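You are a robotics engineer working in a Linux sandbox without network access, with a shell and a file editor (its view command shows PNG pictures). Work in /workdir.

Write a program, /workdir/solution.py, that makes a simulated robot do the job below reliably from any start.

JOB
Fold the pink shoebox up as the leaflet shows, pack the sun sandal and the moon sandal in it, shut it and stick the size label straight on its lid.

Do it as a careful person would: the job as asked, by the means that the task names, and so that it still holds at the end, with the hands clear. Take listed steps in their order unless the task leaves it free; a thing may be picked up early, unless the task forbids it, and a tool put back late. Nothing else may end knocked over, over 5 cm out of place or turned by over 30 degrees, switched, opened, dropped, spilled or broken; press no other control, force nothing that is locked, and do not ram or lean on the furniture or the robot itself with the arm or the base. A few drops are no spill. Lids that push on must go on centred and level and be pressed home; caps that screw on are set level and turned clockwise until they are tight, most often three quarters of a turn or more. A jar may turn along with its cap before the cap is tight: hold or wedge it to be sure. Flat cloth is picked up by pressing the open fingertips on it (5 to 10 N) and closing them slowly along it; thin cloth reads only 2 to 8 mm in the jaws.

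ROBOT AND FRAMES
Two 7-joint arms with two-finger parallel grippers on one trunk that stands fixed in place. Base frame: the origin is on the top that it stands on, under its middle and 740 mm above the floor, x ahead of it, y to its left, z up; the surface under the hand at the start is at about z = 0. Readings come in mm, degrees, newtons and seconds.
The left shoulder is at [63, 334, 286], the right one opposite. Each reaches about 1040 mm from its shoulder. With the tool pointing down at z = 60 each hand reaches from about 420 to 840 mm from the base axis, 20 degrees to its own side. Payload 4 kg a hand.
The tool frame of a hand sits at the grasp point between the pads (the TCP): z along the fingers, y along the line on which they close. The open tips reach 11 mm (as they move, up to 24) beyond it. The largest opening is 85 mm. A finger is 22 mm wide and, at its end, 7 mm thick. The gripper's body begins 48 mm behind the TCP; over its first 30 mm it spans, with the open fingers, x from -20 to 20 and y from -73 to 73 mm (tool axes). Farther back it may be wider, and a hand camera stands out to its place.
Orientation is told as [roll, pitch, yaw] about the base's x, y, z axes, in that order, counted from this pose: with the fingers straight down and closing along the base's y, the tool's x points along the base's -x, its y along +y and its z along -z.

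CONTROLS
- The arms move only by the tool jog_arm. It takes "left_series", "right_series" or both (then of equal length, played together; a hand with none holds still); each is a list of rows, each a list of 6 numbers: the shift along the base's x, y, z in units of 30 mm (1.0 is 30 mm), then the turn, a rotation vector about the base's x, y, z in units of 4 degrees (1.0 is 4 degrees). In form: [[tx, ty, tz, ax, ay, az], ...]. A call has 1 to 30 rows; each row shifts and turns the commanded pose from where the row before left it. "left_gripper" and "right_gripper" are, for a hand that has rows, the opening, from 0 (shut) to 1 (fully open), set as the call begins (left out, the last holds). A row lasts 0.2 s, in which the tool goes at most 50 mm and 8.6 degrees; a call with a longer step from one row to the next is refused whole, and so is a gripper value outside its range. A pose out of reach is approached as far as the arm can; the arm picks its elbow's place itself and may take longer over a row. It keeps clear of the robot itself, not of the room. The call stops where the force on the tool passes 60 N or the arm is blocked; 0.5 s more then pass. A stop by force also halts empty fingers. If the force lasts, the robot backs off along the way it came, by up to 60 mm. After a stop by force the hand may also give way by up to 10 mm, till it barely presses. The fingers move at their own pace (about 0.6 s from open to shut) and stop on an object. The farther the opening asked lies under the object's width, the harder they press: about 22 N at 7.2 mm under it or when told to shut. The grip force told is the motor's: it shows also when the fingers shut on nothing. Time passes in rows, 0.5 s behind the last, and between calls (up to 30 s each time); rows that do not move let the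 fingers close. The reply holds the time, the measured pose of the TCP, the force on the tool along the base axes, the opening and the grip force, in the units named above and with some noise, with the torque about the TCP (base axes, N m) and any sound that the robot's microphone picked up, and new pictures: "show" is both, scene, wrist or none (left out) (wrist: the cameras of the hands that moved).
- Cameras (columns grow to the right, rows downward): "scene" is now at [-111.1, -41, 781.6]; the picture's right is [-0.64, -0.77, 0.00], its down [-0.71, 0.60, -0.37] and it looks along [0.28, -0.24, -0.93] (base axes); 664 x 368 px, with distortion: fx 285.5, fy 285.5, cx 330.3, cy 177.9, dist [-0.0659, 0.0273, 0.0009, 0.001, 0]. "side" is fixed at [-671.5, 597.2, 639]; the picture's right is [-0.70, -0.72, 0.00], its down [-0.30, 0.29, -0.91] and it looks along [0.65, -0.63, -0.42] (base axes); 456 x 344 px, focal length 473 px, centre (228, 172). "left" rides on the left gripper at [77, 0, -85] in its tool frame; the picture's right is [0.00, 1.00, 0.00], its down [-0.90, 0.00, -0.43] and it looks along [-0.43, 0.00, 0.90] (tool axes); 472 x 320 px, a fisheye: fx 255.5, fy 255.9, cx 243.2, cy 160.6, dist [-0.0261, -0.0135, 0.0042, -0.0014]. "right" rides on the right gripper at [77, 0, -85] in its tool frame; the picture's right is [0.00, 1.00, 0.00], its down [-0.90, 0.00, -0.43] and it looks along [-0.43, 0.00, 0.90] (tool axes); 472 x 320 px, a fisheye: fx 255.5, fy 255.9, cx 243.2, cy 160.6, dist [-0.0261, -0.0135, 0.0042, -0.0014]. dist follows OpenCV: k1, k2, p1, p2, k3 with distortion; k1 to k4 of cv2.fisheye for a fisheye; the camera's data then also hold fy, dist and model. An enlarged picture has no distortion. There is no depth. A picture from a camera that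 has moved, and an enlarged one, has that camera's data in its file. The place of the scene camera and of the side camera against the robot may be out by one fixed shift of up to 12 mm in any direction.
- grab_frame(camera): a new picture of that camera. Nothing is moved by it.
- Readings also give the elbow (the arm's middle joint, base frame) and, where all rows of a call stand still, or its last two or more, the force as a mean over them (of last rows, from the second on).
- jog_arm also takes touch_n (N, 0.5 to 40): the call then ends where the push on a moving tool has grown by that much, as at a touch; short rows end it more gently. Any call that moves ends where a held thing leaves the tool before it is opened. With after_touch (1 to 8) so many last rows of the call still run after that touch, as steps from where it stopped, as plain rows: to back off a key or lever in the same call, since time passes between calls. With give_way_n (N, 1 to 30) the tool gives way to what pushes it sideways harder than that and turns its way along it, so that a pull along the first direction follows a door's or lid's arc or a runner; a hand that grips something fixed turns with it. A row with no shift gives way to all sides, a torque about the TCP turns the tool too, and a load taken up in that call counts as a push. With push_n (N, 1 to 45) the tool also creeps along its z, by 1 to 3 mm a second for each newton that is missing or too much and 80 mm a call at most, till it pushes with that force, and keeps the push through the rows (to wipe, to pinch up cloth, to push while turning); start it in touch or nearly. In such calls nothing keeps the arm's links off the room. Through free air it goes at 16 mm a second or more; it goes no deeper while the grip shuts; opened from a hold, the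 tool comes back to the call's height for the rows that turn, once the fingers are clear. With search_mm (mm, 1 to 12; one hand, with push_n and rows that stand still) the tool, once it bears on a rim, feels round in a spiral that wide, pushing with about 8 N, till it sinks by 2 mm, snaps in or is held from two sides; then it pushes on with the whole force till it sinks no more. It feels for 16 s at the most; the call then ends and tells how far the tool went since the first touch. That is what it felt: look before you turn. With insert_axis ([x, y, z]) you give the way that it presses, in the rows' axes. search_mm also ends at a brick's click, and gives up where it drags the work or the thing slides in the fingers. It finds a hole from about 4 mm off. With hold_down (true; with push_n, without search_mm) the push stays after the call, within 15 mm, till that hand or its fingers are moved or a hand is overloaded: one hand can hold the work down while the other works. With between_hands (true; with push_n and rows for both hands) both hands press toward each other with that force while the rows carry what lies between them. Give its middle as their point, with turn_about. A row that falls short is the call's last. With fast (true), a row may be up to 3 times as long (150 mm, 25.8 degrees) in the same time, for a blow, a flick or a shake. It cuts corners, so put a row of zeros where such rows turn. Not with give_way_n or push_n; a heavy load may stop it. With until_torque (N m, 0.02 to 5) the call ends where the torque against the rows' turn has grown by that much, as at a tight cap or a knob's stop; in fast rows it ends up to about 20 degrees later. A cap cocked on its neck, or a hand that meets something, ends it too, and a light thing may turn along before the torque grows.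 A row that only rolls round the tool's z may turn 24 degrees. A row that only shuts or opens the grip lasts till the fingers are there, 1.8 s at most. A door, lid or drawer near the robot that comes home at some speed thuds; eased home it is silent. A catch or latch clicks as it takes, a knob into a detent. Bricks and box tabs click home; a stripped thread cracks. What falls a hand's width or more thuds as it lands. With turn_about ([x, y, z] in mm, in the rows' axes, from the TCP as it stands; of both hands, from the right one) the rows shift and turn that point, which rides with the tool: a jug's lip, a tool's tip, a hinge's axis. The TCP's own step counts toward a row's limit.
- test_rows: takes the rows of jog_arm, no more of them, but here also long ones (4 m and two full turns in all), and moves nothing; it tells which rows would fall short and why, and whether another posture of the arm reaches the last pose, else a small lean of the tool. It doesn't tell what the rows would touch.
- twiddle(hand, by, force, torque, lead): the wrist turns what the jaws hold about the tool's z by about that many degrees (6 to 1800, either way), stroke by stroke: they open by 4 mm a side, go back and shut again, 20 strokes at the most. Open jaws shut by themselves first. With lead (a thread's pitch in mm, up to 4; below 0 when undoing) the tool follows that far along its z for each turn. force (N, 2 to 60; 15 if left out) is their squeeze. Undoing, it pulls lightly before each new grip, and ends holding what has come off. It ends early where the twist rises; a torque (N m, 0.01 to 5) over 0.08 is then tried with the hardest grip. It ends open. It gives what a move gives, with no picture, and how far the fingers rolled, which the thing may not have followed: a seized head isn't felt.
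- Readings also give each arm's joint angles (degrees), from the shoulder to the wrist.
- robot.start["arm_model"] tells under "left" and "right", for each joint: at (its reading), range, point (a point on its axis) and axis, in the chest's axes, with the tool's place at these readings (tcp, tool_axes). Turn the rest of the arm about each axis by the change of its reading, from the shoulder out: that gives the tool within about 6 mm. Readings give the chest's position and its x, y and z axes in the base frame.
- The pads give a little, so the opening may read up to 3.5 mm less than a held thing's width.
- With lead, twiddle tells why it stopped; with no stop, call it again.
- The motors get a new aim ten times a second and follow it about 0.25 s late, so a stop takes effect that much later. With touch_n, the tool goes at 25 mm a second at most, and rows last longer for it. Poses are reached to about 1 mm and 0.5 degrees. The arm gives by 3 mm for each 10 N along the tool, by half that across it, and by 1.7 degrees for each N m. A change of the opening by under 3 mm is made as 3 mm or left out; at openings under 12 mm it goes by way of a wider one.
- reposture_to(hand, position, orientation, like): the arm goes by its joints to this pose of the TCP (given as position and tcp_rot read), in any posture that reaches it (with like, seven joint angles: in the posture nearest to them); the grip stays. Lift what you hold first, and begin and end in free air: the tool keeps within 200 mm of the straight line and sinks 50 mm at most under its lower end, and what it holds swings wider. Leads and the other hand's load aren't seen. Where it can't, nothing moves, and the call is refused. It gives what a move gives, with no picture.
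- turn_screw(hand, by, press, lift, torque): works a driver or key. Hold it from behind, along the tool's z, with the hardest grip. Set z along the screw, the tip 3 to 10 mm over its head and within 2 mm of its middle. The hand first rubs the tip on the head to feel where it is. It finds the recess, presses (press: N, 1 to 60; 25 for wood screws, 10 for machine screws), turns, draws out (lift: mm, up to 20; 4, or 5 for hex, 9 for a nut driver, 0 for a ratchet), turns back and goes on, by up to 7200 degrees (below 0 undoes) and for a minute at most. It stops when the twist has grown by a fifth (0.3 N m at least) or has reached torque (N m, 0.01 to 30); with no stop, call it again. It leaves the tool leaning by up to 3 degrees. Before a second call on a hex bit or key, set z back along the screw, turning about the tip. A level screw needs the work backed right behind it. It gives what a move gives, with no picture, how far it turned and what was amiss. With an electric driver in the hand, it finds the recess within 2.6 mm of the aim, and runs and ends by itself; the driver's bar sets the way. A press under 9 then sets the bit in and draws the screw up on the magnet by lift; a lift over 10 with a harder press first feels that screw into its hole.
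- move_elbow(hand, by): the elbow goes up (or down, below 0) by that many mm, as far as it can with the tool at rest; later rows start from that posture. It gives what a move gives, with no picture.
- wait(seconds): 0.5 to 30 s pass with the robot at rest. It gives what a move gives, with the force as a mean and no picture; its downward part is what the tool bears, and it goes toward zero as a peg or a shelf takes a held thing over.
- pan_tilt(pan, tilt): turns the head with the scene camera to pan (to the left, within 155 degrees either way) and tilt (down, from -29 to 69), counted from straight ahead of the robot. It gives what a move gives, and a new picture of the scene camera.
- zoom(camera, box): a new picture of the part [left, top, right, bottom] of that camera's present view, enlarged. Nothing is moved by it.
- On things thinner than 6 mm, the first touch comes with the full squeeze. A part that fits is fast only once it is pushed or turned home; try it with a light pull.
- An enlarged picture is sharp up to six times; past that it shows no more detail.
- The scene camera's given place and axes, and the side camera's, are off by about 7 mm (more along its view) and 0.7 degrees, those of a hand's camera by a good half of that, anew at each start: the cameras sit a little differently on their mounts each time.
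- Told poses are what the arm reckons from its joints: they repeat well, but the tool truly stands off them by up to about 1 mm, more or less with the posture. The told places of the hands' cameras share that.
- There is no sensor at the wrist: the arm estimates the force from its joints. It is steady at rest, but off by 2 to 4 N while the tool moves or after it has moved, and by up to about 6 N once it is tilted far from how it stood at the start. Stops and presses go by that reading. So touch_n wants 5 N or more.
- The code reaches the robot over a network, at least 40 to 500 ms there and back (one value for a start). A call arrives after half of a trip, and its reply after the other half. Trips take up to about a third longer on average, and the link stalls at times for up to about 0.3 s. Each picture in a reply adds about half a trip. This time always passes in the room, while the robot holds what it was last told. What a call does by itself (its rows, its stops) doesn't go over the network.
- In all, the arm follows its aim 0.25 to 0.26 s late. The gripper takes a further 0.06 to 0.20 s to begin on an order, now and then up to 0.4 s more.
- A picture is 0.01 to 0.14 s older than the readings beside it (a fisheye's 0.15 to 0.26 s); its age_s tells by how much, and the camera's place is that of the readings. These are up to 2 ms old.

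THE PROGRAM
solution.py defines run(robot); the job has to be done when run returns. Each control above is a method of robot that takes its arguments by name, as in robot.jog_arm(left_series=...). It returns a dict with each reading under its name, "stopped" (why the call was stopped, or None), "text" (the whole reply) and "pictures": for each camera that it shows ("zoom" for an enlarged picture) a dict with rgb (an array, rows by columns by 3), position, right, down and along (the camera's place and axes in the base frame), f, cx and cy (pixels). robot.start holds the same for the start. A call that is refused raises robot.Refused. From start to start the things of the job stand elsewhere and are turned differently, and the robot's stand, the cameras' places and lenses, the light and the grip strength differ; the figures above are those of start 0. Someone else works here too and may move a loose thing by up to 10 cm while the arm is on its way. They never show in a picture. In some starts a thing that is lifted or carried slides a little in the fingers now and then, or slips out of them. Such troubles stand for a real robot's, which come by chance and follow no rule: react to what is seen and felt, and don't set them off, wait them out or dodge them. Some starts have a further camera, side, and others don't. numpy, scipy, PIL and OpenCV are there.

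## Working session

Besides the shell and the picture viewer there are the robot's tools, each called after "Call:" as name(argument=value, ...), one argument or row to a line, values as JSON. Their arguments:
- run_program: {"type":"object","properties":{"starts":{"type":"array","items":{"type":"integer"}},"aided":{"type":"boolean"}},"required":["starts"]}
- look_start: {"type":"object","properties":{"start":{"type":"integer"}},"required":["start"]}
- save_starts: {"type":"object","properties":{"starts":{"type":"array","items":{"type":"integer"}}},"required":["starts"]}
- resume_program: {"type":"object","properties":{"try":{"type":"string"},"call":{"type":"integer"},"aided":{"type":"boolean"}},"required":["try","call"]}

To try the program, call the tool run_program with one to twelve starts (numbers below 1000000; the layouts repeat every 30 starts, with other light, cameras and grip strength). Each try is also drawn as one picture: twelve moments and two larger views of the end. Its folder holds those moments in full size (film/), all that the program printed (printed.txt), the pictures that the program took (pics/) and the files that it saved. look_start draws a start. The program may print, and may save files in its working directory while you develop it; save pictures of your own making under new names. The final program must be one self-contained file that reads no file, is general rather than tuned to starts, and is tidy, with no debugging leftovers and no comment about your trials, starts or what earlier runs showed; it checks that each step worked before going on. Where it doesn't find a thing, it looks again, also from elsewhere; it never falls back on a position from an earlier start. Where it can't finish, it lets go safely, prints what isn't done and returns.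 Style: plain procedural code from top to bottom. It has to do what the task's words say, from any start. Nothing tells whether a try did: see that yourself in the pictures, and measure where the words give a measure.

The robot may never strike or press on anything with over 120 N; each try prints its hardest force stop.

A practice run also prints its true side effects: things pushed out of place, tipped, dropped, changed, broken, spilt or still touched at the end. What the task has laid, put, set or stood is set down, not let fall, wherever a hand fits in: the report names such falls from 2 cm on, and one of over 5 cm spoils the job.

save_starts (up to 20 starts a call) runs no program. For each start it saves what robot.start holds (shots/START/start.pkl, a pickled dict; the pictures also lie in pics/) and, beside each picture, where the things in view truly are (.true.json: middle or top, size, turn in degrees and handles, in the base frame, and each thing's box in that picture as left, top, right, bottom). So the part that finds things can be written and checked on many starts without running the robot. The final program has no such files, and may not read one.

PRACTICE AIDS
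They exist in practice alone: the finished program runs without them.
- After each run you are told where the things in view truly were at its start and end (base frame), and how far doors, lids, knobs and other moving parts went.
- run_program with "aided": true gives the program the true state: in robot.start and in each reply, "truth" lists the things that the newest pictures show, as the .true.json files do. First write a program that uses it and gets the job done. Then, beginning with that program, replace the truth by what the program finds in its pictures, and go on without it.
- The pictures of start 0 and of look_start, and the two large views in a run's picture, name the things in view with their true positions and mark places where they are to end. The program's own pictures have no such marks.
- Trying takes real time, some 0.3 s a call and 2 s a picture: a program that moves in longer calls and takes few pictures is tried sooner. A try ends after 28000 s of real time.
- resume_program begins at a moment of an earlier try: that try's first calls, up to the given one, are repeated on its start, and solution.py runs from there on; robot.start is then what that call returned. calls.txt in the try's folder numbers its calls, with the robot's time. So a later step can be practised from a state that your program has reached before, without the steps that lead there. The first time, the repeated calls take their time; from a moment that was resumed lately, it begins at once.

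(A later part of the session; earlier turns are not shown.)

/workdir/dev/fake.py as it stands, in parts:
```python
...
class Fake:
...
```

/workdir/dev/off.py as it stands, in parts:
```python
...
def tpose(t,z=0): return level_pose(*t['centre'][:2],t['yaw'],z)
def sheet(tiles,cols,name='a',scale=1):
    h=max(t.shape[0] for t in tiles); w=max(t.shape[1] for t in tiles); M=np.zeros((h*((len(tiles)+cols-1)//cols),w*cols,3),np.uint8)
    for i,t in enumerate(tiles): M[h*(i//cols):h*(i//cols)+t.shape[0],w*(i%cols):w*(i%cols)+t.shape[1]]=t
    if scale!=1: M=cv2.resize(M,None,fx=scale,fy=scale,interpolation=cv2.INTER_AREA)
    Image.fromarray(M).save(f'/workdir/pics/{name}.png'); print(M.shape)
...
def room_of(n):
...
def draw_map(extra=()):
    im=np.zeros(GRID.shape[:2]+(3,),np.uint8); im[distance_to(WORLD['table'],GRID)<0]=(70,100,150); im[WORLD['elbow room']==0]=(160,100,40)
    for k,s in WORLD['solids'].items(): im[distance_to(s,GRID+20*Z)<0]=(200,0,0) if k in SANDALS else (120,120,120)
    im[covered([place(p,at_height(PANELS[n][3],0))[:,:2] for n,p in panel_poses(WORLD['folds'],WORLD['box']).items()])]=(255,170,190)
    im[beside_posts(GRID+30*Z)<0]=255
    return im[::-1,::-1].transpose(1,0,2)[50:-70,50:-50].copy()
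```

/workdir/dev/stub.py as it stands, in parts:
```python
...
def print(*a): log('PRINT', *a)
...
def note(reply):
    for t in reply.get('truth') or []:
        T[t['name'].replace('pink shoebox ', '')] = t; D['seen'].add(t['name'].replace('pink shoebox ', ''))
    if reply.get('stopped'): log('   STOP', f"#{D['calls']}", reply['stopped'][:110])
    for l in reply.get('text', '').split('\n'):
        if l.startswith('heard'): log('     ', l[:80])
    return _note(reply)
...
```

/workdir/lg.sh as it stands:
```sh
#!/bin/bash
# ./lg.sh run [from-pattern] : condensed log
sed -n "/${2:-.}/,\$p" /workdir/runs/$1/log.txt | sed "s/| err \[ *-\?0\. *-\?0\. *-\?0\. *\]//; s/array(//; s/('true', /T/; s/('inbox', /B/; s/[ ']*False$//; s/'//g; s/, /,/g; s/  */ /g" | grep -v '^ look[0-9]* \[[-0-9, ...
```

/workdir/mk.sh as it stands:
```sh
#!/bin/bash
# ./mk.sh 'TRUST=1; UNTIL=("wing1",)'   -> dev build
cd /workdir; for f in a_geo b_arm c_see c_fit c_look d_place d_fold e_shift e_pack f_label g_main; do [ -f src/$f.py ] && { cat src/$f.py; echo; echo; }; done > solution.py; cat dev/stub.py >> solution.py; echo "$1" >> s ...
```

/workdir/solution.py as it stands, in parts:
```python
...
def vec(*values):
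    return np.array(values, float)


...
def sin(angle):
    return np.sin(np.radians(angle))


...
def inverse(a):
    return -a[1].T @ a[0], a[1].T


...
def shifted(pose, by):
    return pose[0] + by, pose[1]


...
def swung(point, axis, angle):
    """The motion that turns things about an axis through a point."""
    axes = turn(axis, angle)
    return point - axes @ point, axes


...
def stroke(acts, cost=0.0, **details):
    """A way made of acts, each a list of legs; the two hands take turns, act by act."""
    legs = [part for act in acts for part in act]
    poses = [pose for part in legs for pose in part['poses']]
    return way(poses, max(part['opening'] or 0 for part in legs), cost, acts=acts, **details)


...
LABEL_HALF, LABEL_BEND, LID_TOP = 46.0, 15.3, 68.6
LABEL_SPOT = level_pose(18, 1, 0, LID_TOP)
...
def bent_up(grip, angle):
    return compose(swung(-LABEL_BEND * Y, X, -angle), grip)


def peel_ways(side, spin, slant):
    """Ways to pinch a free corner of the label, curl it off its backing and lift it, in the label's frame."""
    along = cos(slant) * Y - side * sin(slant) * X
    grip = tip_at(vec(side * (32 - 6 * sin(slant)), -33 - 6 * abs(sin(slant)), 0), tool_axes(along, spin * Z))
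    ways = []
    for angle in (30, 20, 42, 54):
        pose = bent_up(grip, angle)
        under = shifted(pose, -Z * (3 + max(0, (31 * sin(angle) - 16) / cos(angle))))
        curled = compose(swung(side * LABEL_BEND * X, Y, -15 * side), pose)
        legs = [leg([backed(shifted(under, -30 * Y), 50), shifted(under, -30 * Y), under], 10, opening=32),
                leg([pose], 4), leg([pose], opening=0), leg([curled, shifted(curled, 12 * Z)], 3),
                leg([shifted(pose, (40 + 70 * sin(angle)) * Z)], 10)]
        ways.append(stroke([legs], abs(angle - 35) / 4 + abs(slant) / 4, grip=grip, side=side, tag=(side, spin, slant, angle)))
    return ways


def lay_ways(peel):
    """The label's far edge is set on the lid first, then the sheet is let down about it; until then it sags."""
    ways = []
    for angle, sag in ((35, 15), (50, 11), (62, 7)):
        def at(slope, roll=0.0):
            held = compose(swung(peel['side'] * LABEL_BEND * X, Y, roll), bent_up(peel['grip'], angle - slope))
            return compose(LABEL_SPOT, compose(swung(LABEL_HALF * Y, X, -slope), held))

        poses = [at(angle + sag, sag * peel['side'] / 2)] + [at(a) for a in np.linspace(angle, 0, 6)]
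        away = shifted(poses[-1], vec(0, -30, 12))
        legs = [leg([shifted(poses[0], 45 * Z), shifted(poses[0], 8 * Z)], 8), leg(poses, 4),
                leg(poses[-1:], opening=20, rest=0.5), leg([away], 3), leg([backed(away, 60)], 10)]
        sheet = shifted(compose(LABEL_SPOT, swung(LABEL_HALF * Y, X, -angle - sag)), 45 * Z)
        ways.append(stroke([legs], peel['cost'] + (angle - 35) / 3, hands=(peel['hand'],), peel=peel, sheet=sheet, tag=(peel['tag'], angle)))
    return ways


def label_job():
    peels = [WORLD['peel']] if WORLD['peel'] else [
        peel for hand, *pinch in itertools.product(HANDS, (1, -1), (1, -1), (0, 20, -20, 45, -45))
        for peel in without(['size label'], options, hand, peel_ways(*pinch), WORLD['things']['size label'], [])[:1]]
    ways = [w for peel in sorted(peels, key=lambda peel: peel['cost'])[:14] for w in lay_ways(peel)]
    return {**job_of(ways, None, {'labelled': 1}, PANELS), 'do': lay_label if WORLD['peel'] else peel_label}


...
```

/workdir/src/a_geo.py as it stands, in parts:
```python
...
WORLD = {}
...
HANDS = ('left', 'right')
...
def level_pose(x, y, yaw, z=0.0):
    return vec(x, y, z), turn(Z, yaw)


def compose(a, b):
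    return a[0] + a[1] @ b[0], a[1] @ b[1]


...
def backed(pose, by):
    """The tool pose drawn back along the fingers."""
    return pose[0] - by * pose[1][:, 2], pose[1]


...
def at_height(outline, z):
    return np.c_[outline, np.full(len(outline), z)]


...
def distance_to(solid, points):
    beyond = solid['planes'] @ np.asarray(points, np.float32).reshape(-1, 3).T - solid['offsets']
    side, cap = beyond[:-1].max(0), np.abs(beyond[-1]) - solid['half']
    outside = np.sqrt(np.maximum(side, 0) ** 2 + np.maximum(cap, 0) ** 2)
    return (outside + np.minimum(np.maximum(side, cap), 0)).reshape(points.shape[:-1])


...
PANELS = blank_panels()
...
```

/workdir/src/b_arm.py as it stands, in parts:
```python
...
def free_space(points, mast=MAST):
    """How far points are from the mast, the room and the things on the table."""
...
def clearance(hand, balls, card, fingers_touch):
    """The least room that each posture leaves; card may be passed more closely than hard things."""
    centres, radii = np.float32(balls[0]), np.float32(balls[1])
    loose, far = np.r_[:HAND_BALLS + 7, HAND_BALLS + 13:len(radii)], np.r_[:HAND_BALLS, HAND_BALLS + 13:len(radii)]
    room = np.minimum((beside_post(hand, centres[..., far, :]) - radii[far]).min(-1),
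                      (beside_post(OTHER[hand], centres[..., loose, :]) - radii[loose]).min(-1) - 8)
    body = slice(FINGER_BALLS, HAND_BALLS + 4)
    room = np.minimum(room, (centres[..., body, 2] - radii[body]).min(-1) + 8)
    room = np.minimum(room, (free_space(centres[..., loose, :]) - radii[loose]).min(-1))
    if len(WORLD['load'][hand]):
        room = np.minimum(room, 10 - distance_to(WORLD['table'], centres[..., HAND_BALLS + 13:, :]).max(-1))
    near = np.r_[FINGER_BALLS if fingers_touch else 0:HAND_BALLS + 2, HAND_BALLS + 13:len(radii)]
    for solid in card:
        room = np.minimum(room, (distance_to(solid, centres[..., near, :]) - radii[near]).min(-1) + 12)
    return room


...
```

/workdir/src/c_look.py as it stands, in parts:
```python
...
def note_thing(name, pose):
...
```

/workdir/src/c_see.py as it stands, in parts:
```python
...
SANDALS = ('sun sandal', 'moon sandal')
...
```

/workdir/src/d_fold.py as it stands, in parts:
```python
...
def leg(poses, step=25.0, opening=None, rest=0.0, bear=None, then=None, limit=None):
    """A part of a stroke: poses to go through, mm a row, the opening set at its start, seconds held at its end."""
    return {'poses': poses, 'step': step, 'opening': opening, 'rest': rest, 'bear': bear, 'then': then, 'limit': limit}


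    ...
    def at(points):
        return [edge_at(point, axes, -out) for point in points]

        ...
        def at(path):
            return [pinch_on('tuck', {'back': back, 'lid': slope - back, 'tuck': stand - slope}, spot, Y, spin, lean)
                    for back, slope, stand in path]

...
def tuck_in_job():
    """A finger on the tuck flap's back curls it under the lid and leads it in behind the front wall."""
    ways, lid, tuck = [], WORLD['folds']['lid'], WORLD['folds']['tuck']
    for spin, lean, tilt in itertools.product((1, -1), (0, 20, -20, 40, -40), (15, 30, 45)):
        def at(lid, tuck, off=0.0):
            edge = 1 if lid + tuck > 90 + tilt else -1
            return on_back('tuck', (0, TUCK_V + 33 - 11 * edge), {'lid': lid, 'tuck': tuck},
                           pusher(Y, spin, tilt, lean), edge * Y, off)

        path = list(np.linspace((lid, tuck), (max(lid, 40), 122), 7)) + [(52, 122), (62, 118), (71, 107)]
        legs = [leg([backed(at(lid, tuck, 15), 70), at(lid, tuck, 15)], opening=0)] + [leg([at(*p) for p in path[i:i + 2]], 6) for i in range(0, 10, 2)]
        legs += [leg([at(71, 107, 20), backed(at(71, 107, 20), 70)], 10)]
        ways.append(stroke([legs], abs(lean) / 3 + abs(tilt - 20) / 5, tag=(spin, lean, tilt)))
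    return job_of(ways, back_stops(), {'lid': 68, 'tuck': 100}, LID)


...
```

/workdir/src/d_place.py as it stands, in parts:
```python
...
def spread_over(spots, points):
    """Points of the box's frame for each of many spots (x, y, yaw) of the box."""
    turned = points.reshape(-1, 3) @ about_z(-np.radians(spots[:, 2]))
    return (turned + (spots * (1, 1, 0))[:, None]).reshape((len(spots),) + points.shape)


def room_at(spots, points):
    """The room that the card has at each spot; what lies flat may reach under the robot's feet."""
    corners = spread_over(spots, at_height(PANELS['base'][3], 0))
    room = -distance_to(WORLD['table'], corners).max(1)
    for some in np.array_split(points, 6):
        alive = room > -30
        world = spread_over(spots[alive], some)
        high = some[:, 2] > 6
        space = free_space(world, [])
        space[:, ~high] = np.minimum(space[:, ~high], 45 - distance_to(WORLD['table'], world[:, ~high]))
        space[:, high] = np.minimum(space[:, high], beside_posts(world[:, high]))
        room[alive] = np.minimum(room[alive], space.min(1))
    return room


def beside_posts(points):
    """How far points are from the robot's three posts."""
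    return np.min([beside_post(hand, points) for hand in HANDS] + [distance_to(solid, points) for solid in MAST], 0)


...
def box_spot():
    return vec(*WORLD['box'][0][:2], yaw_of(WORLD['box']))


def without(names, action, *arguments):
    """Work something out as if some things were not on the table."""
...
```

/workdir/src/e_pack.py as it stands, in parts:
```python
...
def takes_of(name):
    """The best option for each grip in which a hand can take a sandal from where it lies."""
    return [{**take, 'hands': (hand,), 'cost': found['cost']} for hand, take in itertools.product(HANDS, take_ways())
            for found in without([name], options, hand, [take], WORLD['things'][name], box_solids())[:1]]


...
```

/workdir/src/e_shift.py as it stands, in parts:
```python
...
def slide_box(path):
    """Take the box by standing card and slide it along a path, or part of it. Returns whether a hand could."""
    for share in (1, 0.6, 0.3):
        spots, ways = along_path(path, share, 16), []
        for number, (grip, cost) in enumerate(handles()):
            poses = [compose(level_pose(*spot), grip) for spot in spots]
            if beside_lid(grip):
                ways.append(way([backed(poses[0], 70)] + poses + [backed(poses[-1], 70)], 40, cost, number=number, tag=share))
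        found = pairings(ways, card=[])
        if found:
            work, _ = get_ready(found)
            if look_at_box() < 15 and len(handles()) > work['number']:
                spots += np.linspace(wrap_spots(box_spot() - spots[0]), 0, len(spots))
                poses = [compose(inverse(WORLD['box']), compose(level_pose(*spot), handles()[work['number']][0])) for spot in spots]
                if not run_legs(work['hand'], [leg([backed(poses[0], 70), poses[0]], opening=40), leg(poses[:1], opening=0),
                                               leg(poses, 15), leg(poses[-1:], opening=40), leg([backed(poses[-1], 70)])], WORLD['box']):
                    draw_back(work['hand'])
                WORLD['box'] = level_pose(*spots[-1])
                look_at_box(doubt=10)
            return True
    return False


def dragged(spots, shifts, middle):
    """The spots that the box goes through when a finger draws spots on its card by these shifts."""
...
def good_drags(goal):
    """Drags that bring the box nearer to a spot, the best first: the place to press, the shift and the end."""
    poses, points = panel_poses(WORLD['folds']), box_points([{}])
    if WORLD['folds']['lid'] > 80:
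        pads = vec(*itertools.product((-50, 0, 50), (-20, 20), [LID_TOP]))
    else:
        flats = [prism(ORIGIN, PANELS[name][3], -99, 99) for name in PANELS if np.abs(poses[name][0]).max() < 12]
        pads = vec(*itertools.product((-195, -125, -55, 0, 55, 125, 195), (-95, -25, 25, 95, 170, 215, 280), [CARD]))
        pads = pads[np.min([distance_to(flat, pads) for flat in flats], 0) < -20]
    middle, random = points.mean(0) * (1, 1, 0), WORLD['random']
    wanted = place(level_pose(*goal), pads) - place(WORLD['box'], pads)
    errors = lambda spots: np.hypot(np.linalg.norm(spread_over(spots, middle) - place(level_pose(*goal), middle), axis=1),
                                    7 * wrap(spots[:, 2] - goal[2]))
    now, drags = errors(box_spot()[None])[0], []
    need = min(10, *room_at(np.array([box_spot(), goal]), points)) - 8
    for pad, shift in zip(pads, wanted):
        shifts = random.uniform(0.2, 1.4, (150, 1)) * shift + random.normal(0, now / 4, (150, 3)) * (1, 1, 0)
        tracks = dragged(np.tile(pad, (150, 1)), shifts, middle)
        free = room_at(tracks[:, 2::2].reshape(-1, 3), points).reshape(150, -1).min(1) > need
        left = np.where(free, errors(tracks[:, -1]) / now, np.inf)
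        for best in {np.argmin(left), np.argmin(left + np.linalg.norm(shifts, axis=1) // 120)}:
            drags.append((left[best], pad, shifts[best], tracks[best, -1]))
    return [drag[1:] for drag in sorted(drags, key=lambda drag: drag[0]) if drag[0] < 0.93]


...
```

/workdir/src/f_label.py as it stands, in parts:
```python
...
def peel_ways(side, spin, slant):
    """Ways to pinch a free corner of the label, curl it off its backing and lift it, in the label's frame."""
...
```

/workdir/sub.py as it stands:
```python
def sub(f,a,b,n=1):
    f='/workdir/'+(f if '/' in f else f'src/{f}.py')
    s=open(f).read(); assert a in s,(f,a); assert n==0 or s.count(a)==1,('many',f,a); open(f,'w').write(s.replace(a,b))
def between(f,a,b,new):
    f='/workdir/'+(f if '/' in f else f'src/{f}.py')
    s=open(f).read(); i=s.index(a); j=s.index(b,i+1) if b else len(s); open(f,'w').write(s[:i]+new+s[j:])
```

View /workdir/pics/a.png

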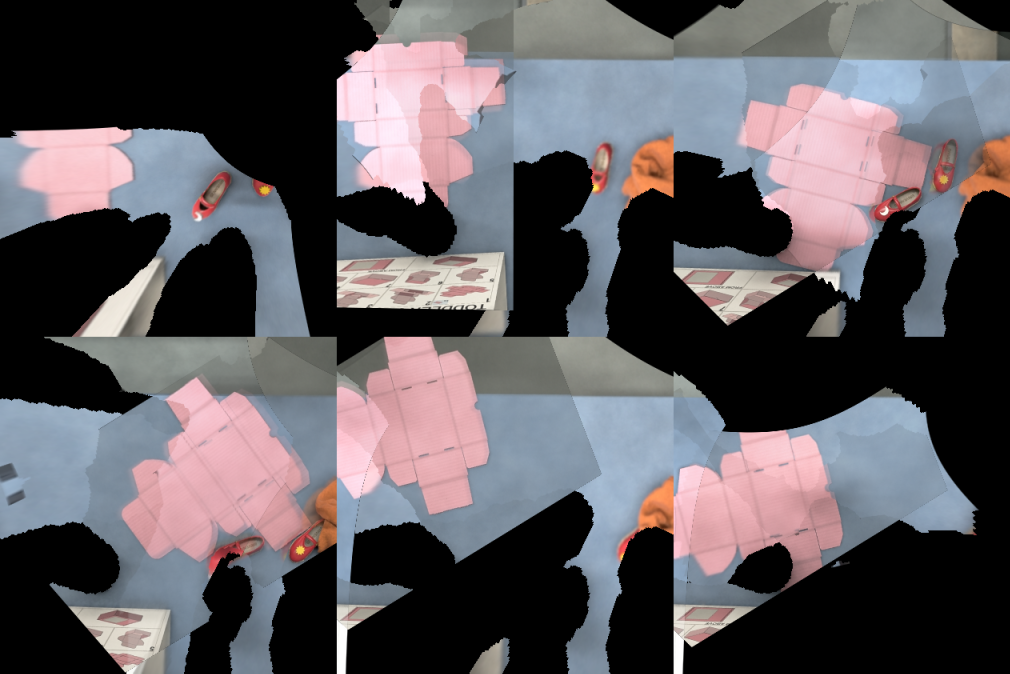

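```bash
cd /workdir && python3 - <<'E'
exec(open('sub.py').read())
between('d_place', "def room_at(spots, points):", "def beside_posts(points):", '''def spaces_at(spots, points):
    """The room that each point of the card has at each spot; what lies flat may reach under the robot's feet."""
    world, high = spread_over(spots, points), points[:, 2] > 6
    space = free_space(world, [])
    space[:, ~high] = np.minimum(space[:, ~high], 45 - distance_to(WORLD['table'], world[:, ~high]))
    space[:, high] = np.minimum(space[:, high], beside_posts(world[:, high]))
    return space


def room_at(spots, points):
    """The least room that the card has at each spot."""
    room = -distance_to(WORLD['table'], spread_over(spots, at_height(PANELS['base'][3], 0))).max(1)
    for some in np.array_split(points, 6):
        alive = room > -30
        room[alive] = np.minimum(room[alive], spaces_at(spots[alive], some).min(1))
    return room


def crowding(spots, points):
    """How much of the card comes how close to other things at each spot; one point that touches counts 1."""
    return np.sum(np.maximum(0, 1 - spaces_at(spots, points) / 32) ** 2, 1)


''')
between('e_shift', "    need = min(10, *room_at(", "        for best in {", '''    usual = crowding(np.array([box_spot(), goal]), points).max()
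    for pad, shift in zip(pads, wanted):
        shifts = random.uniform(0.2, 1.4, (150, 1)) * shift + random.normal(0, now / 4, (150, 3)) * (1, 1, 0)
        shifts /= np.maximum(1, np.linalg.norm(shifts, axis=1) / random.uniform(120, 300, 150))[:, None]
        tracks = dragged(np.tile(pad, (150, 1)), shifts, middle)
        crowds = crowding(tracks[:, 1:].reshape(-1, 3), points).reshape(150, -1)
        left = errors(tracks[:, -1]) / now + np.maximum(0, crowds.max(1) - usual) / 3 + crowds[:, -1] / (20 + 20 * usual)
''')
sub('b_arm', "radii[near]).min(-1) + 12)", "radii[near]).min(-1) + 5 + 7 * fingers_touch)")
sub('e_shift', """            if found:
                return found
""", """            if found and (attempt or found[0][0] < 65):
                return found
""")
sub('d_fold', """        path = list(np.linspace((lid, tuck), (max(lid, 40), 122), 7)) + [(52, 122), (62, 118), (71, 107)]
        legs = [leg([backed(at(lid, tuck, 15), 70), at(lid, tuck, 15)], opening=0)] + [leg([at(*p) for p in path[i:i + 2]], 6) for i in range(0, 10, 2)]
        legs += [leg([at(71, 107, 20), backed(at(71, 107, 20), 70)], 10)]
""", """        ahead = min(lid + 24, 68)
        path = [(lid, tuck), (ahead, tuck + 10), (ahead, max(tuck + 12, 72)), (42, 98), (40, 122), (52, 122), (62, 118), (71, 107)]
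        legs = [leg([backed(at(lid, tuck, 15), 70), at(lid, tuck, 15)], opening=0)] + [leg([at(*angles)], 6) for angles in path]
        legs += [leg([at(71, 107, 20), backed(at(71, 107, 20), 70)], 10)]
""")
E
./mk.sh 'TRUST=2; MOST=2; UNTIL=("label",); RESUME=("067_start36/at504",); VERBOSE={"tuck_in":["lid","tuck"]}'; cat dry.sh; cat dev/dry.py; (for n in 19 20 9; do timeout 400 ./dry.sh $n; done > /tmp/dry1.txt 2>&1 &)
```

```text
#!/bin/bash
cd /workdir; export OPENBLAS_NUM_THREADS=1 OMP_NUM_THREADS=1
echo "$@" | xargs -n1 -P2 python3 dev/dry.py 2>&1 | cut -c1-220
# kinematic dry run of the whole flow on a stored layout: python3 dev/dry.py [-v] starts
exec(open('dev/off.py').read())
sys.path.insert(0,'dev'); from fake import Fake
import traceback
V='-v' in sys.argv; OUT=[]
def log(*a):
    if V or '!!!' in str(a[0]): print(*a)
def peek(*a): pass
def st(h): return ''
def look_at_box(expected={},doubt=4): WORLD['folds'].update(expected); return 0
def glance(name,hand): return True
def seek(name):
    note_thing(name,WORLD['things'][name])
def hand_picture(h): return None
_chart=chart
def chart(p,*a): return [np.zeros(GRID.shape[:2])] if p[0] is None else _chart(p,*a)
def find_sheet(p,frame): return frame
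def close_up(p): return None
def nm(t): return t[0].__name__[:-4]+''.join(str(a)[:2] for a in t[1:])
_settle=settle_box
def settle_box(task,jobs):
    WORLD['task']=nm(task); f=_settle(task,jobs); OUT.append(f'{f[0][0]:.0f}'); log(nm(task),box_spot().round(),round(f[0][0]),[(w['hand'],w.get('tag')) for w in f[0][1:]],f"t{WORLD['robot'].t:.0f} cpu{time.time()-t0:.0f}"); return f
def wrapf(name,letter):
    g=globals()[name]
    def f(*a):
        r=g(*a); OUT.append(letter+('!' if r is False else '')); log('   ',name,np.array([p for i,p in enumerate(r[0]) if i==0 or (p!=r[0][i-1]).any()]).round().astype(int).tolist() if name=='plan_spots' else WORLD['things'][a[0]][0] if name=='lay_aside' else (r,box_spot().round())); return r
    globals()[name]=f
for a in (('drag_box','D'),('lay_aside','P'),('plan_spots','F')): wrapf(*a)
_sl=slide_box
def slide_box(p):
    r=_sl(p)
    if r or handles(): OUT.append('S' if r else 'S!'); log('    slide',r,box_spot().round())
    return r
_gr=get_ready
def get_ready(f):
    try: return _gr(f)
    except RuntimeError:
        log('   no route',len(f),[(reading(h,'joint angles').round(), round(float(clearance(h,arm_balls(h,reading(h,'joint angles'),float(reading(h,'opening'))),box_solids(),False)))) for h in HANDS],[(w['hand'],w['joints'].round(),round(float(clearance(w['hand'],arm_balls(w['hand'],w['joints'],float(reading(w['hand'],'opening'))),box_solids(),False)))) for p in f[:1] for w in p[1:]]); raise
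for n in [int(a) for a in sys.argv[1:] if a.isdigit()]:
    T=room_of(n); t0=time.time(); OUT.clear()
    r=Fake(globals(),n); WORLD['label spot']=LABEL_SPOT; WORLD.update(robot=r,peel=None,things={},plan={},fuss=0); WORLD['front first']='-b' not in sys.argv; note(r.start); WORLD['aim']={h:tool_pose(h) for h in HANDS}
    WORLD['folds'].update(dict.fromkeys(SANDALS+('nudged','labelled','rubbed'),0)); note_thing('size label',WORLD['label'])
    for k in SANDALS: note_thing(k,compose(tpose(T[k]),level_pose(0,0,90)))
    try: work(); clear_hands(); e='ok'
    except Exception as x:
        e=f"FAIL {WORLD.get('task')} {x}"
        if V or not isinstance(x,RuntimeError): traceback.print_exc(-4)
    print(n,e,' '.join(OUT),f't{r.t:.0f} cpu{time.time()-t0:.0f}',flush=True)
```

Call:
resume_program(
  try="067_start36",
  call=504,
  aided=true,
)

```text
start 36: the program ran to its end; ended at 1026 s after 34 calls; force stops 1, the hardest at 70 N; side effects: none; picture: runs/068_start36/film.png
truly, at the start (base frame, mm): pink shoebox middle [267.0, -380.0, 1.0], turned -58.0 degrees; sun sandal middle [166.0, -23.0, 14.0], turned -90.0 degrees; pink shoebox inside top [271.0, -378.0, 2.0], turned -58.0 degrees; moon sandal middle [269.0, -95.0, 14.0], turned -52.0 degrees; size label middle [531.0, -489.0, 75.0], turned -70.0 degrees; leaflet middle [573.0, -82.0, 133.0], turned -49.0 degrees; pink shoebox left lid wing middle [370.0, -190.0, 1.0], turned to 0.0 degrees (shut 90.0, open 0.0); pink shoebox left back ear middle [285.0, -235.0, 1.0], turned to 0.0 degrees (shut 90.0, open 0.0); pink shoebox right inner wall middle [372.0, -544.0, 1.0], turned to 0.0 degrees (shut 90.0, open 0.0); pink shoebox tuck flap middle [501.0, -232.0, 1.0], turned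 to -0.0 degrees (shut 90.0, open 0.0); pink shoebox right wall top middle [352.0, -514.0, 1.0], turned to 0.0 degrees (shut 90.0, open 0.0); pink shoebox lid middle [425.0, -280.0, 1.0], turned to -0.0 degrees (shut 90.0, open 0.0); label feeder middle [565.0, -477.0, 38.0], turned -70.0 degrees; pink shoebox right outer wall middle [333.0, -483.0, 1.0], turned to -0.0 degrees (shut 90.0, open 0.0); pink shoebox left inner wall middle [163.0, -215.0, 1.0], turned to 0.0 degrees (shut 90.0, open 0.0); pink shoebox left wall top middle [182.0, -246.0, 1.0], turned to 0.0 degrees (shut 90.0, open 0.0)
truly, at the end (base frame, mm): pink shoebox middle [375.0, -333.0, 1.0], turned -29.0 degrees; sun sandal middle [399.0, -308.0, 16.0], turned 60.0 degrees; pink shoebox inside top [377.0, -329.0, 2.0], turned -29.0 degrees; moon sandal middle [363.0, -358.0, 16.0], turned -119.0 degrees; size label middle [531.0, -489.0, 75.0], turned -70.0 degrees; pink shoebox lid middle [375.0, -332.0, 67.0], turned to 91.4 degrees (shut 90.0, open 0.0); pink shoebox right wall top middle [450.0, -375.0, 69.0], turned to 93.4 degrees (shut 90.0, open 0.0); pink shoebox left wall top middle [299.0, -291.0, 69.0], turned to 90.4 degrees (shut 90.0, open 0.0); pink shoebox front wall middle [345.0, -385.0, 35.0], turned to 89.5 degrees (shut 90.0, open 0.0); pink shoebox tuck flap middle [346.0, -383.0, 34.0], turned to 88.2 degrees (shut 90.0, open 0.0); pink shoebox right lid wing middle [442.0, -370.0, 41.0], turned to 95.9 degrees (shut 90.0, open 0.0); pink shoebox left lid wing middle [308.0, -295.0, 41.0], turned to 97.2 degrees (shut 90.0, open 0.0); pink shoebox back wall middle [404.0, -281.0, 35.0], turned to 90.6 degrees (shut 90.0, open 0.0); pink shoebox right inner wall middle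 [448.0, -373.0, 35.0], turned to 86.0 degrees (shut 90.0, open 0.0); pink shoebox left inner wall middle [302.0, -292.0, 36.0], turned to 89.0 degrees (shut 90.0, open 0.0); pink shoebox right front ear middle [434.0, -404.0, 34.0], turned to 89.5 degrees (shut 90.0, open 0.0)
truly, parts that move: pink shoebox left lid wing turns from 90 (shut) to 0 (open) degrees: 0 at the start, -1.5 to 165.8 on the way, 97.2 at the end; pink shoebox left back ear turns from 90 (shut) to 0 (open) degrees: 0 at the start, -4.1 to 148.8 on the way, 89.5 at the end; pink shoebox right inner wall turns from 90 (shut) to 0 (open) degrees: 0 at the start, -0.1 to 137.5 on the way, 86 at the end; pink shoebox tuck flap turns from 90 (shut) to 0 (open) degrees: -0 at the start, -0 to 141.1 on the way, 88.2 at the end; pink shoebox right wall top turns from 90 (shut) to 0 (open) degrees: 0 at the start, -0.1 to 96.1 on the way, 93.4 at the end; pink shoebox lid turns from 90 (shut) to 0 (open) degrees: -0 at the start, -90.2 to 91.4 on the way, 91.4 at the end; pink shoebox right outer wall turns from 90 (shut) to 0 (open) degrees: -0 at the start, -0.1 to 90.5 on the way, 89.6 at the end; pink shoebox left inner wall turns from 90 (shut) to 0 (open) degrees: 0 at the start, 0 to 139.4 on the way, 89 at the end
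```

```bash
cd /workdir && ./lg.sh 068_start36 . 100 | head -44; cut -c1-600 /tmp/dry1.txt | head -20
```

```text
== tuck_in #504 t980 real1002 cpu2
 ready 13 [(r,3,78,(1,0,15)),(l,15,33,(1,20,25))]
 look62 [376,-334,-30] back=91 lid=21 tuck=44 be+=90 r+=93 w+=96 be-=90 o-=90 r-=90 i-=89 w-=97 | er
 v l e[0,0,0] F[-1,0,0] o50.0 lid=21 tuck=44 [-1,-1,0]
 v l e[0,0,1] F[-1,1,-2] o50.0 lid=21 tuck=44 [-1,-1,0]
 v r e[0,0,0] F[0,1,1] o0.0 lid=21 tuck=44 [-1,-1,0]
 v r e[-1,0,0] F[1,1,1] o0.0 lid=21 tuck=44 [-1,-1,0]
 v r e[0,-1,0] F[0,0,1] o0.0 lid=47 tuck=49 [-1,-1,0]
 v r e[0,0,1] F[1,-1,2] o0.0 lid=48 tuck=59 [-2,2,1]
 v r e[0,0,1] F[-1,-3,2] o0.0 lid=45 tuck=92 [-2,3,0]
 v r e[0,-1,2] F[0,-6,4] o0.0 lid=45 tuck=113 [-2,3,1]
 v r e[0,-1,1] F[-1,-5,4] o0.0 lid=56 tuck=113 [-2,3,0]
 v r e[0,0,0] F[0,-3,2] o0.0 lid=66 tuck=113 [-2,3,0]
 v r e[0,-1,0] F[0,-3,2] o0.0 lid=74 tuck=102 [-3,2,0]
 v r e[0,0,0] F[0,1,1] o0.0 lid=74 tuck=101 [-2,-1,0]
 v l e[0,0,0] F[0,0,-2] o50.0 lid=74 tuck=101 [-2,-1,0]
 look63 [375,-333,-29] front=90 lid=74 tuck=101 i+=86 | err [0.7 0.5 0.3] tuck-5
== press_lid #525 t1008 real1037 cpu3
 ready 13 [(r,3,74,(180,0)),(l,8,0,None)]
 look64 [375,-333,-29] fe+=90 fe-=90 | err [ 0.8 -0.5 0.3] tuck-4
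 look65 [375,-333,-29] lid=91 tuck=88 | err [ 0.5 -0.3 0.3] 
== label #538 t1026 real1056 cpu5
Traceback (most recent call last):
 File "solution.py",line 2510,in run
 work(); clear_hands()
 ~~~~^^
 File "solution.py",line 2336,in work
 jobs[0][do](task,settle_box(task,jobs))
 ~~~~~~~~~~^^^^^^^^^^^^
 File "solution.py",line 2475,in settle_box
 if k > MOST or nm(task) in UNTIL: raise KeyboardInterrupt(dev stop)
 ^^^^^^^^^^^^^^^^^^^^^^^^^^^^^^^^^^^
KeyboardInterrupt: dev stop

Trying again: there is no place on the table where the hands can do it.
Trying again: there is no place on the table where the hands can do it.
Trying again: there is no place on the table where the hands can do it.
Trying again: there is no place on the table where the hands can do it.
Trying again: there is no place on the table where the hands can do it.
Trying again: there is no place on the table where the hands can do it.
19 FAIL label a step does not come off, however often it is tried F P P D D D! F D! F D! F P D D D 35 30 61 46 26 55 F S 14 31 16 39 39 44 13 42 8 F S 18 11 15 8 t830 cpu132
20 ok F P P D D D D D D D 29 31 59 49 27 35 F S 14 31 16 38 40 38 10 31 8 F S 20 14 13 10 33 38 1 t1002 cpu78
9 ok F P P D D 29 36 F S 62 F S 18 11 13 15 39 48 35 15 39 10 27 12 14 9 F 26 11 20 20 1 t868 cpu84
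```

```bash
cd /workdir && cat > /tmp/t1.py <<'E'
exec(open('dev/off.py').read())
sys.path.insert(0,'dev'); from fake import Fake
import os
for n in [int(a) for a in sys.argv[1:]]:
    f=f'/tmp/room{n}.pkl'
    T=room_of(n); r=Fake(globals(),n); WORLD.update(robot=r,peel=None,things={},plan={},fuss=0); note(r.start)
    WORLD['folds'].update(dict.fromkeys(SANDALS+('nudged','labelled','rubbed'),0)); note_thing('size label',WORLD['label'])
    for k in SANDALS: note_thing(k,compose(tpose(T[k]),level_pose(0,0,90)))
    tk=[[min([round(t['cost']) for t in takes_of(k) if t['hands']==(h,)],default=None) for h in HANDS] for k in SANDALS]
    for k in SANDALS: del WORLD['solids'][k]
    peels=[peel for hand, *pinch in itertools.product(HANDS, (1, -1), (1, -1), (0, 20, -20, 45, -45)) for peel in without(['size label'], options, hand, peel_ways(*pinch), WORLD['things']['size label'], [])[:1]]
    peels.sort(key=lambda p:p['cost'])
    print(n,'takes',tk,'peels',len(peels),[(p['hand'][0],round(p['cost']),round(p['room']),p['tag']) for p in peels[:1]],flush=True)
E
export OPENBLAS_NUM_THREADS=1; (python3 /tmp/t1.py $(seq 0 14) > /tmp/o1 2>&1 & python3 /tmp/t1.py $(seq 15 29) > /tmp/o2 2>&1; wait); cat /tmp/o1 /tmp/o2 | sed 's/, /,/g; s/None/-/g; s/takes //; s/peels //' | tr -d "'" | paste - - 
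```

```text
0 [[7,5],[2,5]] 17 [(r,13,61,(-1,1,0,30))]	1 [[26,-],[3,11]] 13 [(r,7,84,(1,1,0,42))]
2 [[7,-],[9,2]] 13 [(r,19,29,(-1,-1,20,54))]	3 [[8,3],[-,21]] 10 [(l,11,34,(-1,-1,0,54))]
4 [[11,8],[9,8]] 2 [(l,28,45,(-1,1,45,54))]	5 [[2,4],[8,10]] 17 [(r,9,84,(-1,1,0,42))]
6 [[8,9],[13,17]] 12 [(r,8,84,(-1,1,0,42))]	7 [[10,6],[4,5]] 3 [(r,24,34,(1,1,45,30))]
8 [[8,21],[4,3]] 18 [(r,7,84,(-1,1,0,42))]	9 [[32,27],[9,2]] 19 [(l,4,79,(-1,-1,0,42))]
10 [[4,10],[2,5]] 7 [(r,13,38,(-1,1,20,42))]	11 [[7,16],[1,11]] 10 [(r,10,83,(-1,1,20,42))]
12 [[9,10],[7,11]] 16 [(r,6,68,(1,1,0,30))]	13 [[35,-],[3,9]] 12 [(r,7,84,(-1,1,0,42))]
14 [[14,7],[3,5]] 4 [(r,24,59,(1,1,45,30))]	15 [[3,8],[2,10]] 12 [(r,7,56,(-1,1,0,42))]
16 [[10,-],[10,3]] 3 [(l,39,18,(-1,1,0,42))]	17 [[14,-],[2,4]] 16 [(r,8,60,(1,1,0,30))]
18 [[16,40],[1,5]] 12 [(r,9,49,(-1,-1,0,42))]	19 [[12,3],[35,38]] 0 []
20 [[21,12],[10,1]] 12 [(l,8,43,(1,-1,0,54))]	21 [[6,12],[2,10]] 14 [(r,4,70,(1,1,0,30))]
22 [[15,13],[9,3]] 0 []	23 [[5,37],[2,10]] 12 [(r,5,84,(1,1,0,42))]
24 [[4,7],[3,9]] 22 [(r,7,84,(1,1,0,42))]	25 [[23,25],[3,10]] 14 [(r,8,53,(-1,1,0,30))]
26 [[5,-],[3,9]] 14 [(r,6,70,(1,1,0,30))]	27 [[2,8],[2,10]] 12 [(r,5,69,(-1,1,0,42))]
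28 [[14,-],[3,13]] 12 [(r,8,48,(1,-1,0,42))]	29 [[18,-],[4,9]] 16 [(r,4,70,(-1,1,0,30))]
```

```bash
cd /workdir && cat > /tmp/t2.py <<'E'
exec(open('dev/off.py').read())
sys.path.insert(0,'dev'); from fake import Fake
ims=[]
for n in [int(a) for a in sys.argv[1:]]:
    T=room_of(n); r=Fake(globals(),n); WORLD.update(robot=r,peel=None,things={},plan={},fuss=0); note(r.start)
    note_thing('size label',WORLD['label']); ims.append(draw_map())
    out=[]
    for hand,side,slant in itertools.product(HANDS,(1,-1),(-45,-20,0,20,45,60,75)):
        o=[p for spin in (1,-1) for p in without(['size label'], options, hand, peel_ways(side,spin,slant), WORLD['things']['size label'], [])[:1]]
        if o: p=min(o,key=lambda p:p['cost']); out.append(f"{hand[0]}{p['tag']}:{p['cost']:.0f}/{p['room']:.0f}".replace(' ',''))
    print(n,*out)
sheet(ims,3,scale=.7)
E
python3 /tmp/t2.py 19 22 16 4 7 14
```

```text
19
22 r(-1,1,60,54):51/9 r(-1,1,75,54):42/21
16 l(-1,1,0,42):39/18 r(-1,1,45,54):41/15 r(-1,1,60,54):44/16 r(-1,1,75,42):34/27
4 l(-1,1,45,54):28/45 l(-1,1,60,42):25/44 l(-1,1,75,30):30/36 r(-1,1,60,42):26/44 r(-1,1,75,30):28/36
7 r(1,1,45,30):24/34 r(1,1,60,42):47/14 r(-1,-1,-45,42):34/24
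14 l(-1,1,60,42):40/20 l(-1,1,75,30):25/36 r(1,1,45,30):24/59 r(1,1,60,42):32/30 r(-1,-1,-45,42):24/56 r(-1,1,75,30):26/36
(589, 926, 3)
```

View /workdir/pics/a.png

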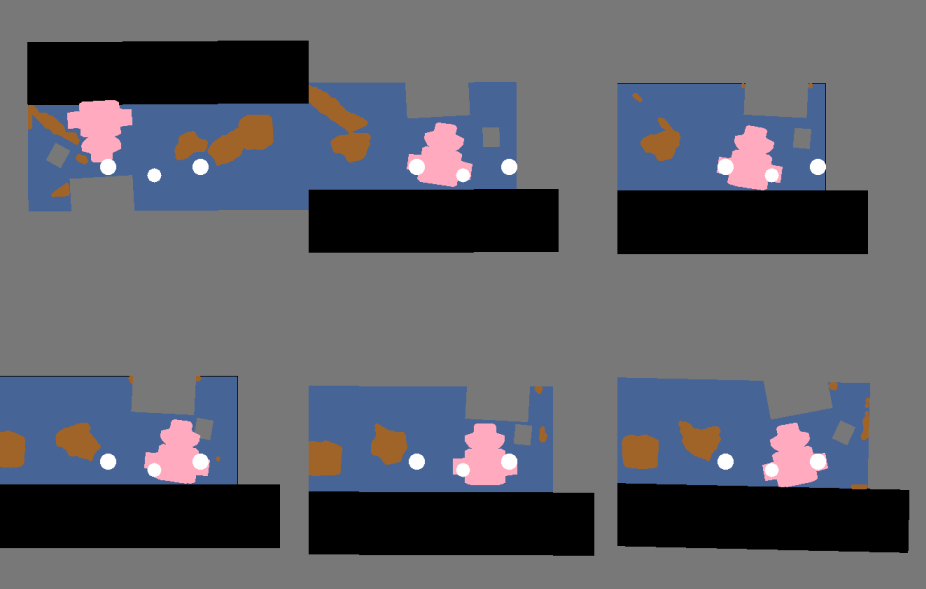

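```bash
cd /workdir && python3 - <<'E'
exec(open('sub.py').read())
sub('f_label', "vec(side * (32 - 6 * sin(slant)), -33 - 6 * abs(sin(slant)), 0)", "vec(side * (32 - 4 * sin(2 * slant)), -33 - 4 * abs(sin(2 * slant)), 0)")
sub('f_label', "abs(slant) / 4, grip=grip, side=side, tag=", "abs(slant) / 4, grip=grip, side=side, slant=slant, tag=")
between('f_label', "def lay_ways(peel):", "def label_job():", '''def lay_ways(peel):
    """The edge that is far from the fingers is set on the lid first, then the label is let down about it.
    Until then it sags, most of all about the bend behind the pinched corner."""
    sideways = peel['slant'] > 50
    quarter = level_pose(0, 0, 90 * peel['side'] * sideways)
    spot, grip = compose(LABEL_SPOT, quarter), compose(inverse(quarter), peel['grip'])
    ways, side = [], -peel['side'] if sideways else peel['side']
    for angle, droop in ((35, 15), (50, 11), (62, 7)):
        def at(slope, roll=0.0):
            held = compose(swung(side * LABEL_BEND * X, Y, side * roll), bent_up(grip, angle - slope))
            return compose(spot, compose(swung(LABEL_HALF * Y, X, -slope), held))

        sag, roll = (droop / 2, droop) if sideways else (droop, droop / 2)
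        poses = [at(angle + sag, roll)] + [at(a) for a in np.linspace(angle, 0, 6)]
        away = shifted(poses[-1], spot[1] @ (0, -30, 12))
        legs = [leg([shifted(poses[0], 45 * Z), shifted(poses[0], 8 * Z)], 8), leg(poses, 4),
                leg(poses[-1:], opening=20, rest=0.5), leg([away], 3), leg([backed(away, 60)], 10)]
        sheet = shifted(compose(spot, swung(LABEL_HALF * Y, X, -angle - sag)), 45 * Z)
        ways.append(stroke([legs], peel['cost'] + (angle - 35) / 3, hands=(peel['hand'],), peel=peel,
                           sheet=compose(sheet, inverse(quarter)), tag=(peel['tag'], angle)))
    return ways


''')
sub('f_label', "(0, 20, -20, 45, -45))", "(0, 20, -20, 45, 60, 75))")
E
./mk.sh 'TRUST=2; MOST=3; RESUME=("067_start36/at504",)' && sed -i 's/(0, 20, -20, 45, 60, 75))/(75,))/; s/for angle in (30, 20, 42, 54):/for angle in (54,):/' solution.py
```

```text
(no output)
```

Call:
resume_program(
  try="067_start36",
  call=504,
  aided=true,
)

```text
start 36: the program ran to its end; ended at 1526 s after 467 calls; force stops 0; side effects: none; picture: runs/069_start36/film.png
truly, at the start (base frame, mm): pink shoebox middle [267.0, -380.0, 1.0], turned -58.0 degrees; sun sandal middle [166.0, -23.0, 14.0], turned -90.0 degrees; pink shoebox inside top [271.0, -378.0, 2.0], turned -58.0 degrees; moon sandal middle [269.0, -95.0, 14.0], turned -52.0 degrees; size label middle [531.0, -489.0, 75.0], turned -70.0 degrees; leaflet middle [573.0, -82.0, 133.0], turned -49.0 degrees; pink shoebox left lid wing middle [370.0, -190.0, 1.0], turned to 0.0 degrees (shut 90.0, open 0.0); pink shoebox left back ear middle [285.0, -235.0, 1.0], turned to 0.0 degrees (shut 90.0, open 0.0); pink shoebox right inner wall middle [372.0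, -544.0, 1.0], turned to 0.0 degrees (shut 90.0, open 0.0); pink shoebox tuck flap middle [501.0, -232.0, 1.0], turned to -0.0 degrees (shut 90.0, open 0.0); pink shoebox right wall top middle [352.0, -514.0, 1.0], turned to 0.0 degrees (shut 90.0, open 0.0); pink shoebox lid middle [425.0, -280.0, 1.0], turned to -0.0 degrees (shut 90.0, open 0.0); label feeder middle [565.0, -477.0, 38.0], turned -70.0 degrees; pink shoebox right outer wall middle [333.0, -483.0, 1.0], turned to -0.0 degrees (shut 90.0, open 0.0); pink shoebox left inner wall middle [163.0, -215.0, 1.0], turned to 0.0 degrees (shut 90.0, open 0.0); pink shoebox left wall top middle [182.0, -246.0, 1.0], turned to 0.0 degrees (shut 90.0, open 0.0)
truly, at the end (base frame, mm): size label middle [531.0, -489.0, 75.0], turned -70.0 degrees; pink shoebox left wall top middle [289.0, -375.0, 69.0], turned to 89.3 degrees (shut 90.0, open 0.0); pink shoebox lid middle [375.0, -369.0, 67.0], turned to 90.9 degrees (shut 90.0, open 0.0); pink shoebox left lid wing middle [298.0, -374.0, 41.0], turned to 96.9 degrees (shut 90.0, open 0.0); pink shoebox left inner wall middle [291.0, -374.0, 36.0], turned to 90.1 degrees (shut 90.0, open 0.0); pink shoebox left outer wall middle [286.0, -375.0, 35.0], turned to 89.6 degrees (shut 90.0, open 0.0); pink shoebox left back ear middle [286.0, -342.0, 33.0], turned to 89.6 degrees (shut 90.0, open 0.0); pink shoebox back wall middle [371.0, -309.0, 35.0], turned to 91.1 degrees (shut 90.0, open 0.0); pink shoebox tuck flap middle [379.0, -427.0, 34.0], turned to 88.8 degrees (shut 90.0, open 0.0); pink shoebox front wall middle [379.0, -429.0, 35.0], turned to 89.2 degrees (shut 90.0, open 0.0); pink shoebox right wall top middle [461.0, -363.0, 69.0], turned to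 92.2 degrees (shut 90.0, open 0.0); pink shoebox right lid wing middle [452.0, -364.0, 41.0], turned to 95.6 degrees (shut 90.0, open 0.0); pink shoebox right inner wall middle [458.0, -363.0, 35.0], turned to 87.2 degrees (shut 90.0, open 0.0); pink shoebox right outer wall middle [463.0, -362.0, 35.0], turned to 89.6 degrees (shut 90.0, open 0.0); label feeder middle [565.0, -477.0, 38.0], turned -70.0 degrees; leaflet middle [578.0, -78.0, 133.0], turned -50.0 degrees
truly, parts that move: pink shoebox left lid wing turns from 90 (shut) to 0 (open) degrees: 0 at the start, 0 to 97.3 on the way, 96.9 at the end; pink shoebox left back ear turns from 90 (shut) to 0 (open) degrees: 0 at the start, 0 to 89.6 on the way, 89.6 at the end; pink shoebox right inner wall turns from 90 (shut) to 0 (open) degrees: 0 at the start, 0 to 87.2 on the way, 87.2 at the end; pink shoebox tuck flap turns from 90 (shut) to 0 (open) degrees: -0 at the start, -0 to 113.2 on the way, 88.8 at the end; pink shoebox right wall top turns from 90 (shut) to 0 (open) degrees: 0 at the start, 0 to 93.4 on the way, 92.2 at the end; pink shoebox lid turns from 90 (shut) to 0 (open) degrees: -0 at the start, -0 to 91.5 on the way, 90.9 at the end; pink shoebox right outer wall turns from 90 (shut) to 0 (open) degrees: -0 at the start, -0 to 89.6 on the way, 89.6 at the end; pink shoebox left inner wall turns from 90 (shut) to 0 (open) degrees: 0 at the start, 0 to 90.1 on the way, 90.1 at the end
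```

```bash
cd /workdir && ./lg.sh 069_start36 '== label' 140 | head -34
```

```text
== label #538 t1025 real54 cpu3
 plan_spots [[449,-347,25]]
 slide_box (False,[[376,-334,-30],[449,-347,25]])
 ready 12 [(r,3,58,([ 50. ,-20. , 68.6]),-1,-15,0)),(l,0,0,None)]
 look66 [375,-333,-30] | err [ 0.9 -0.4 -0. ] 
 look67 [456,-303,-29] | err [ 0.8 -1.3 -0.2] 
 drag_box (True,[449,-347,25])
 slide_box (False,[[456,-305,-29],[449,-347,25]])
 ready 19 [(r,10,58,([-50. , 20. , 68.6]),1,15,0)),(l,3,0,None)]
 look68 [456,-303,-29] | err [ 0.9 -0.8 -0.2] 
 look69 [280,-395,-27] | err [ 0.7 -0.5 0.4] 
 drag_box (True,[449,-347,25])
 slide_box (False,[[280,-396,-27],[449,-347,25]])
 ready 31 [(r,2,48,([ 50. ,-20. , 68.6]),-1,-15,0)),(l,0,0,None)]
 look70 [280,-395,-27] | err [ 1.7 -1.7 0.1] 
 look71 [449,-280,-25] | err [ 1. -1.3 0.2] 
 drag_box (True,[449,-347,25])
 slide_box (False,[[449,-282,-25],[449,-347,25]])
 ready 17 [(r,10,53,([-50. , 20. , 68.6]),1,15,0)),(l,0,0,None)]
 look72 [449,-280,-25] | err [ 1.1 -0.8 0.2] 
 look73 [318,-378,-24] | err [ 0.7 -0.8 -0.1] 
 drag_box (True,[449,-347,25])
 slide_box (False,[[318,-379,-24],[449,-347,25]])
 ready 16 [(r,2,51,([ 50. ,-20. , 68.6]),-1,-15,0)),(l,0,0,None)]
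 look74 [318,-378,-24] | err [ 0.4 -1.4 -0.1] 
 look75 [448,-289,-22] | err [ 0.4 -2.2 0. ] 
 drag_box (True,[449,-347,25])
 slide_box (False,[[447,-291,-22],[449,-347,25]])
 ready 18 [(r,10,58,([-50. , 20. , 68.6]),1,15,0)),(l,0,0,None)]
 look76 [448,-289,-22] | err [ 0.8 -1.6 0. ] 
 look77 [305,-398,-20] | err [ 0.5 -0.9 -0.1] 
 drag_box (True,[449,-347,25])
 slide_box (False,[[305,-399,-20],[449,-347,25]])
 ready 13 [(r,2,44,([ 50. ,-20. , 68.6]),-1,-15,0)),(l,0,0,None)]
```

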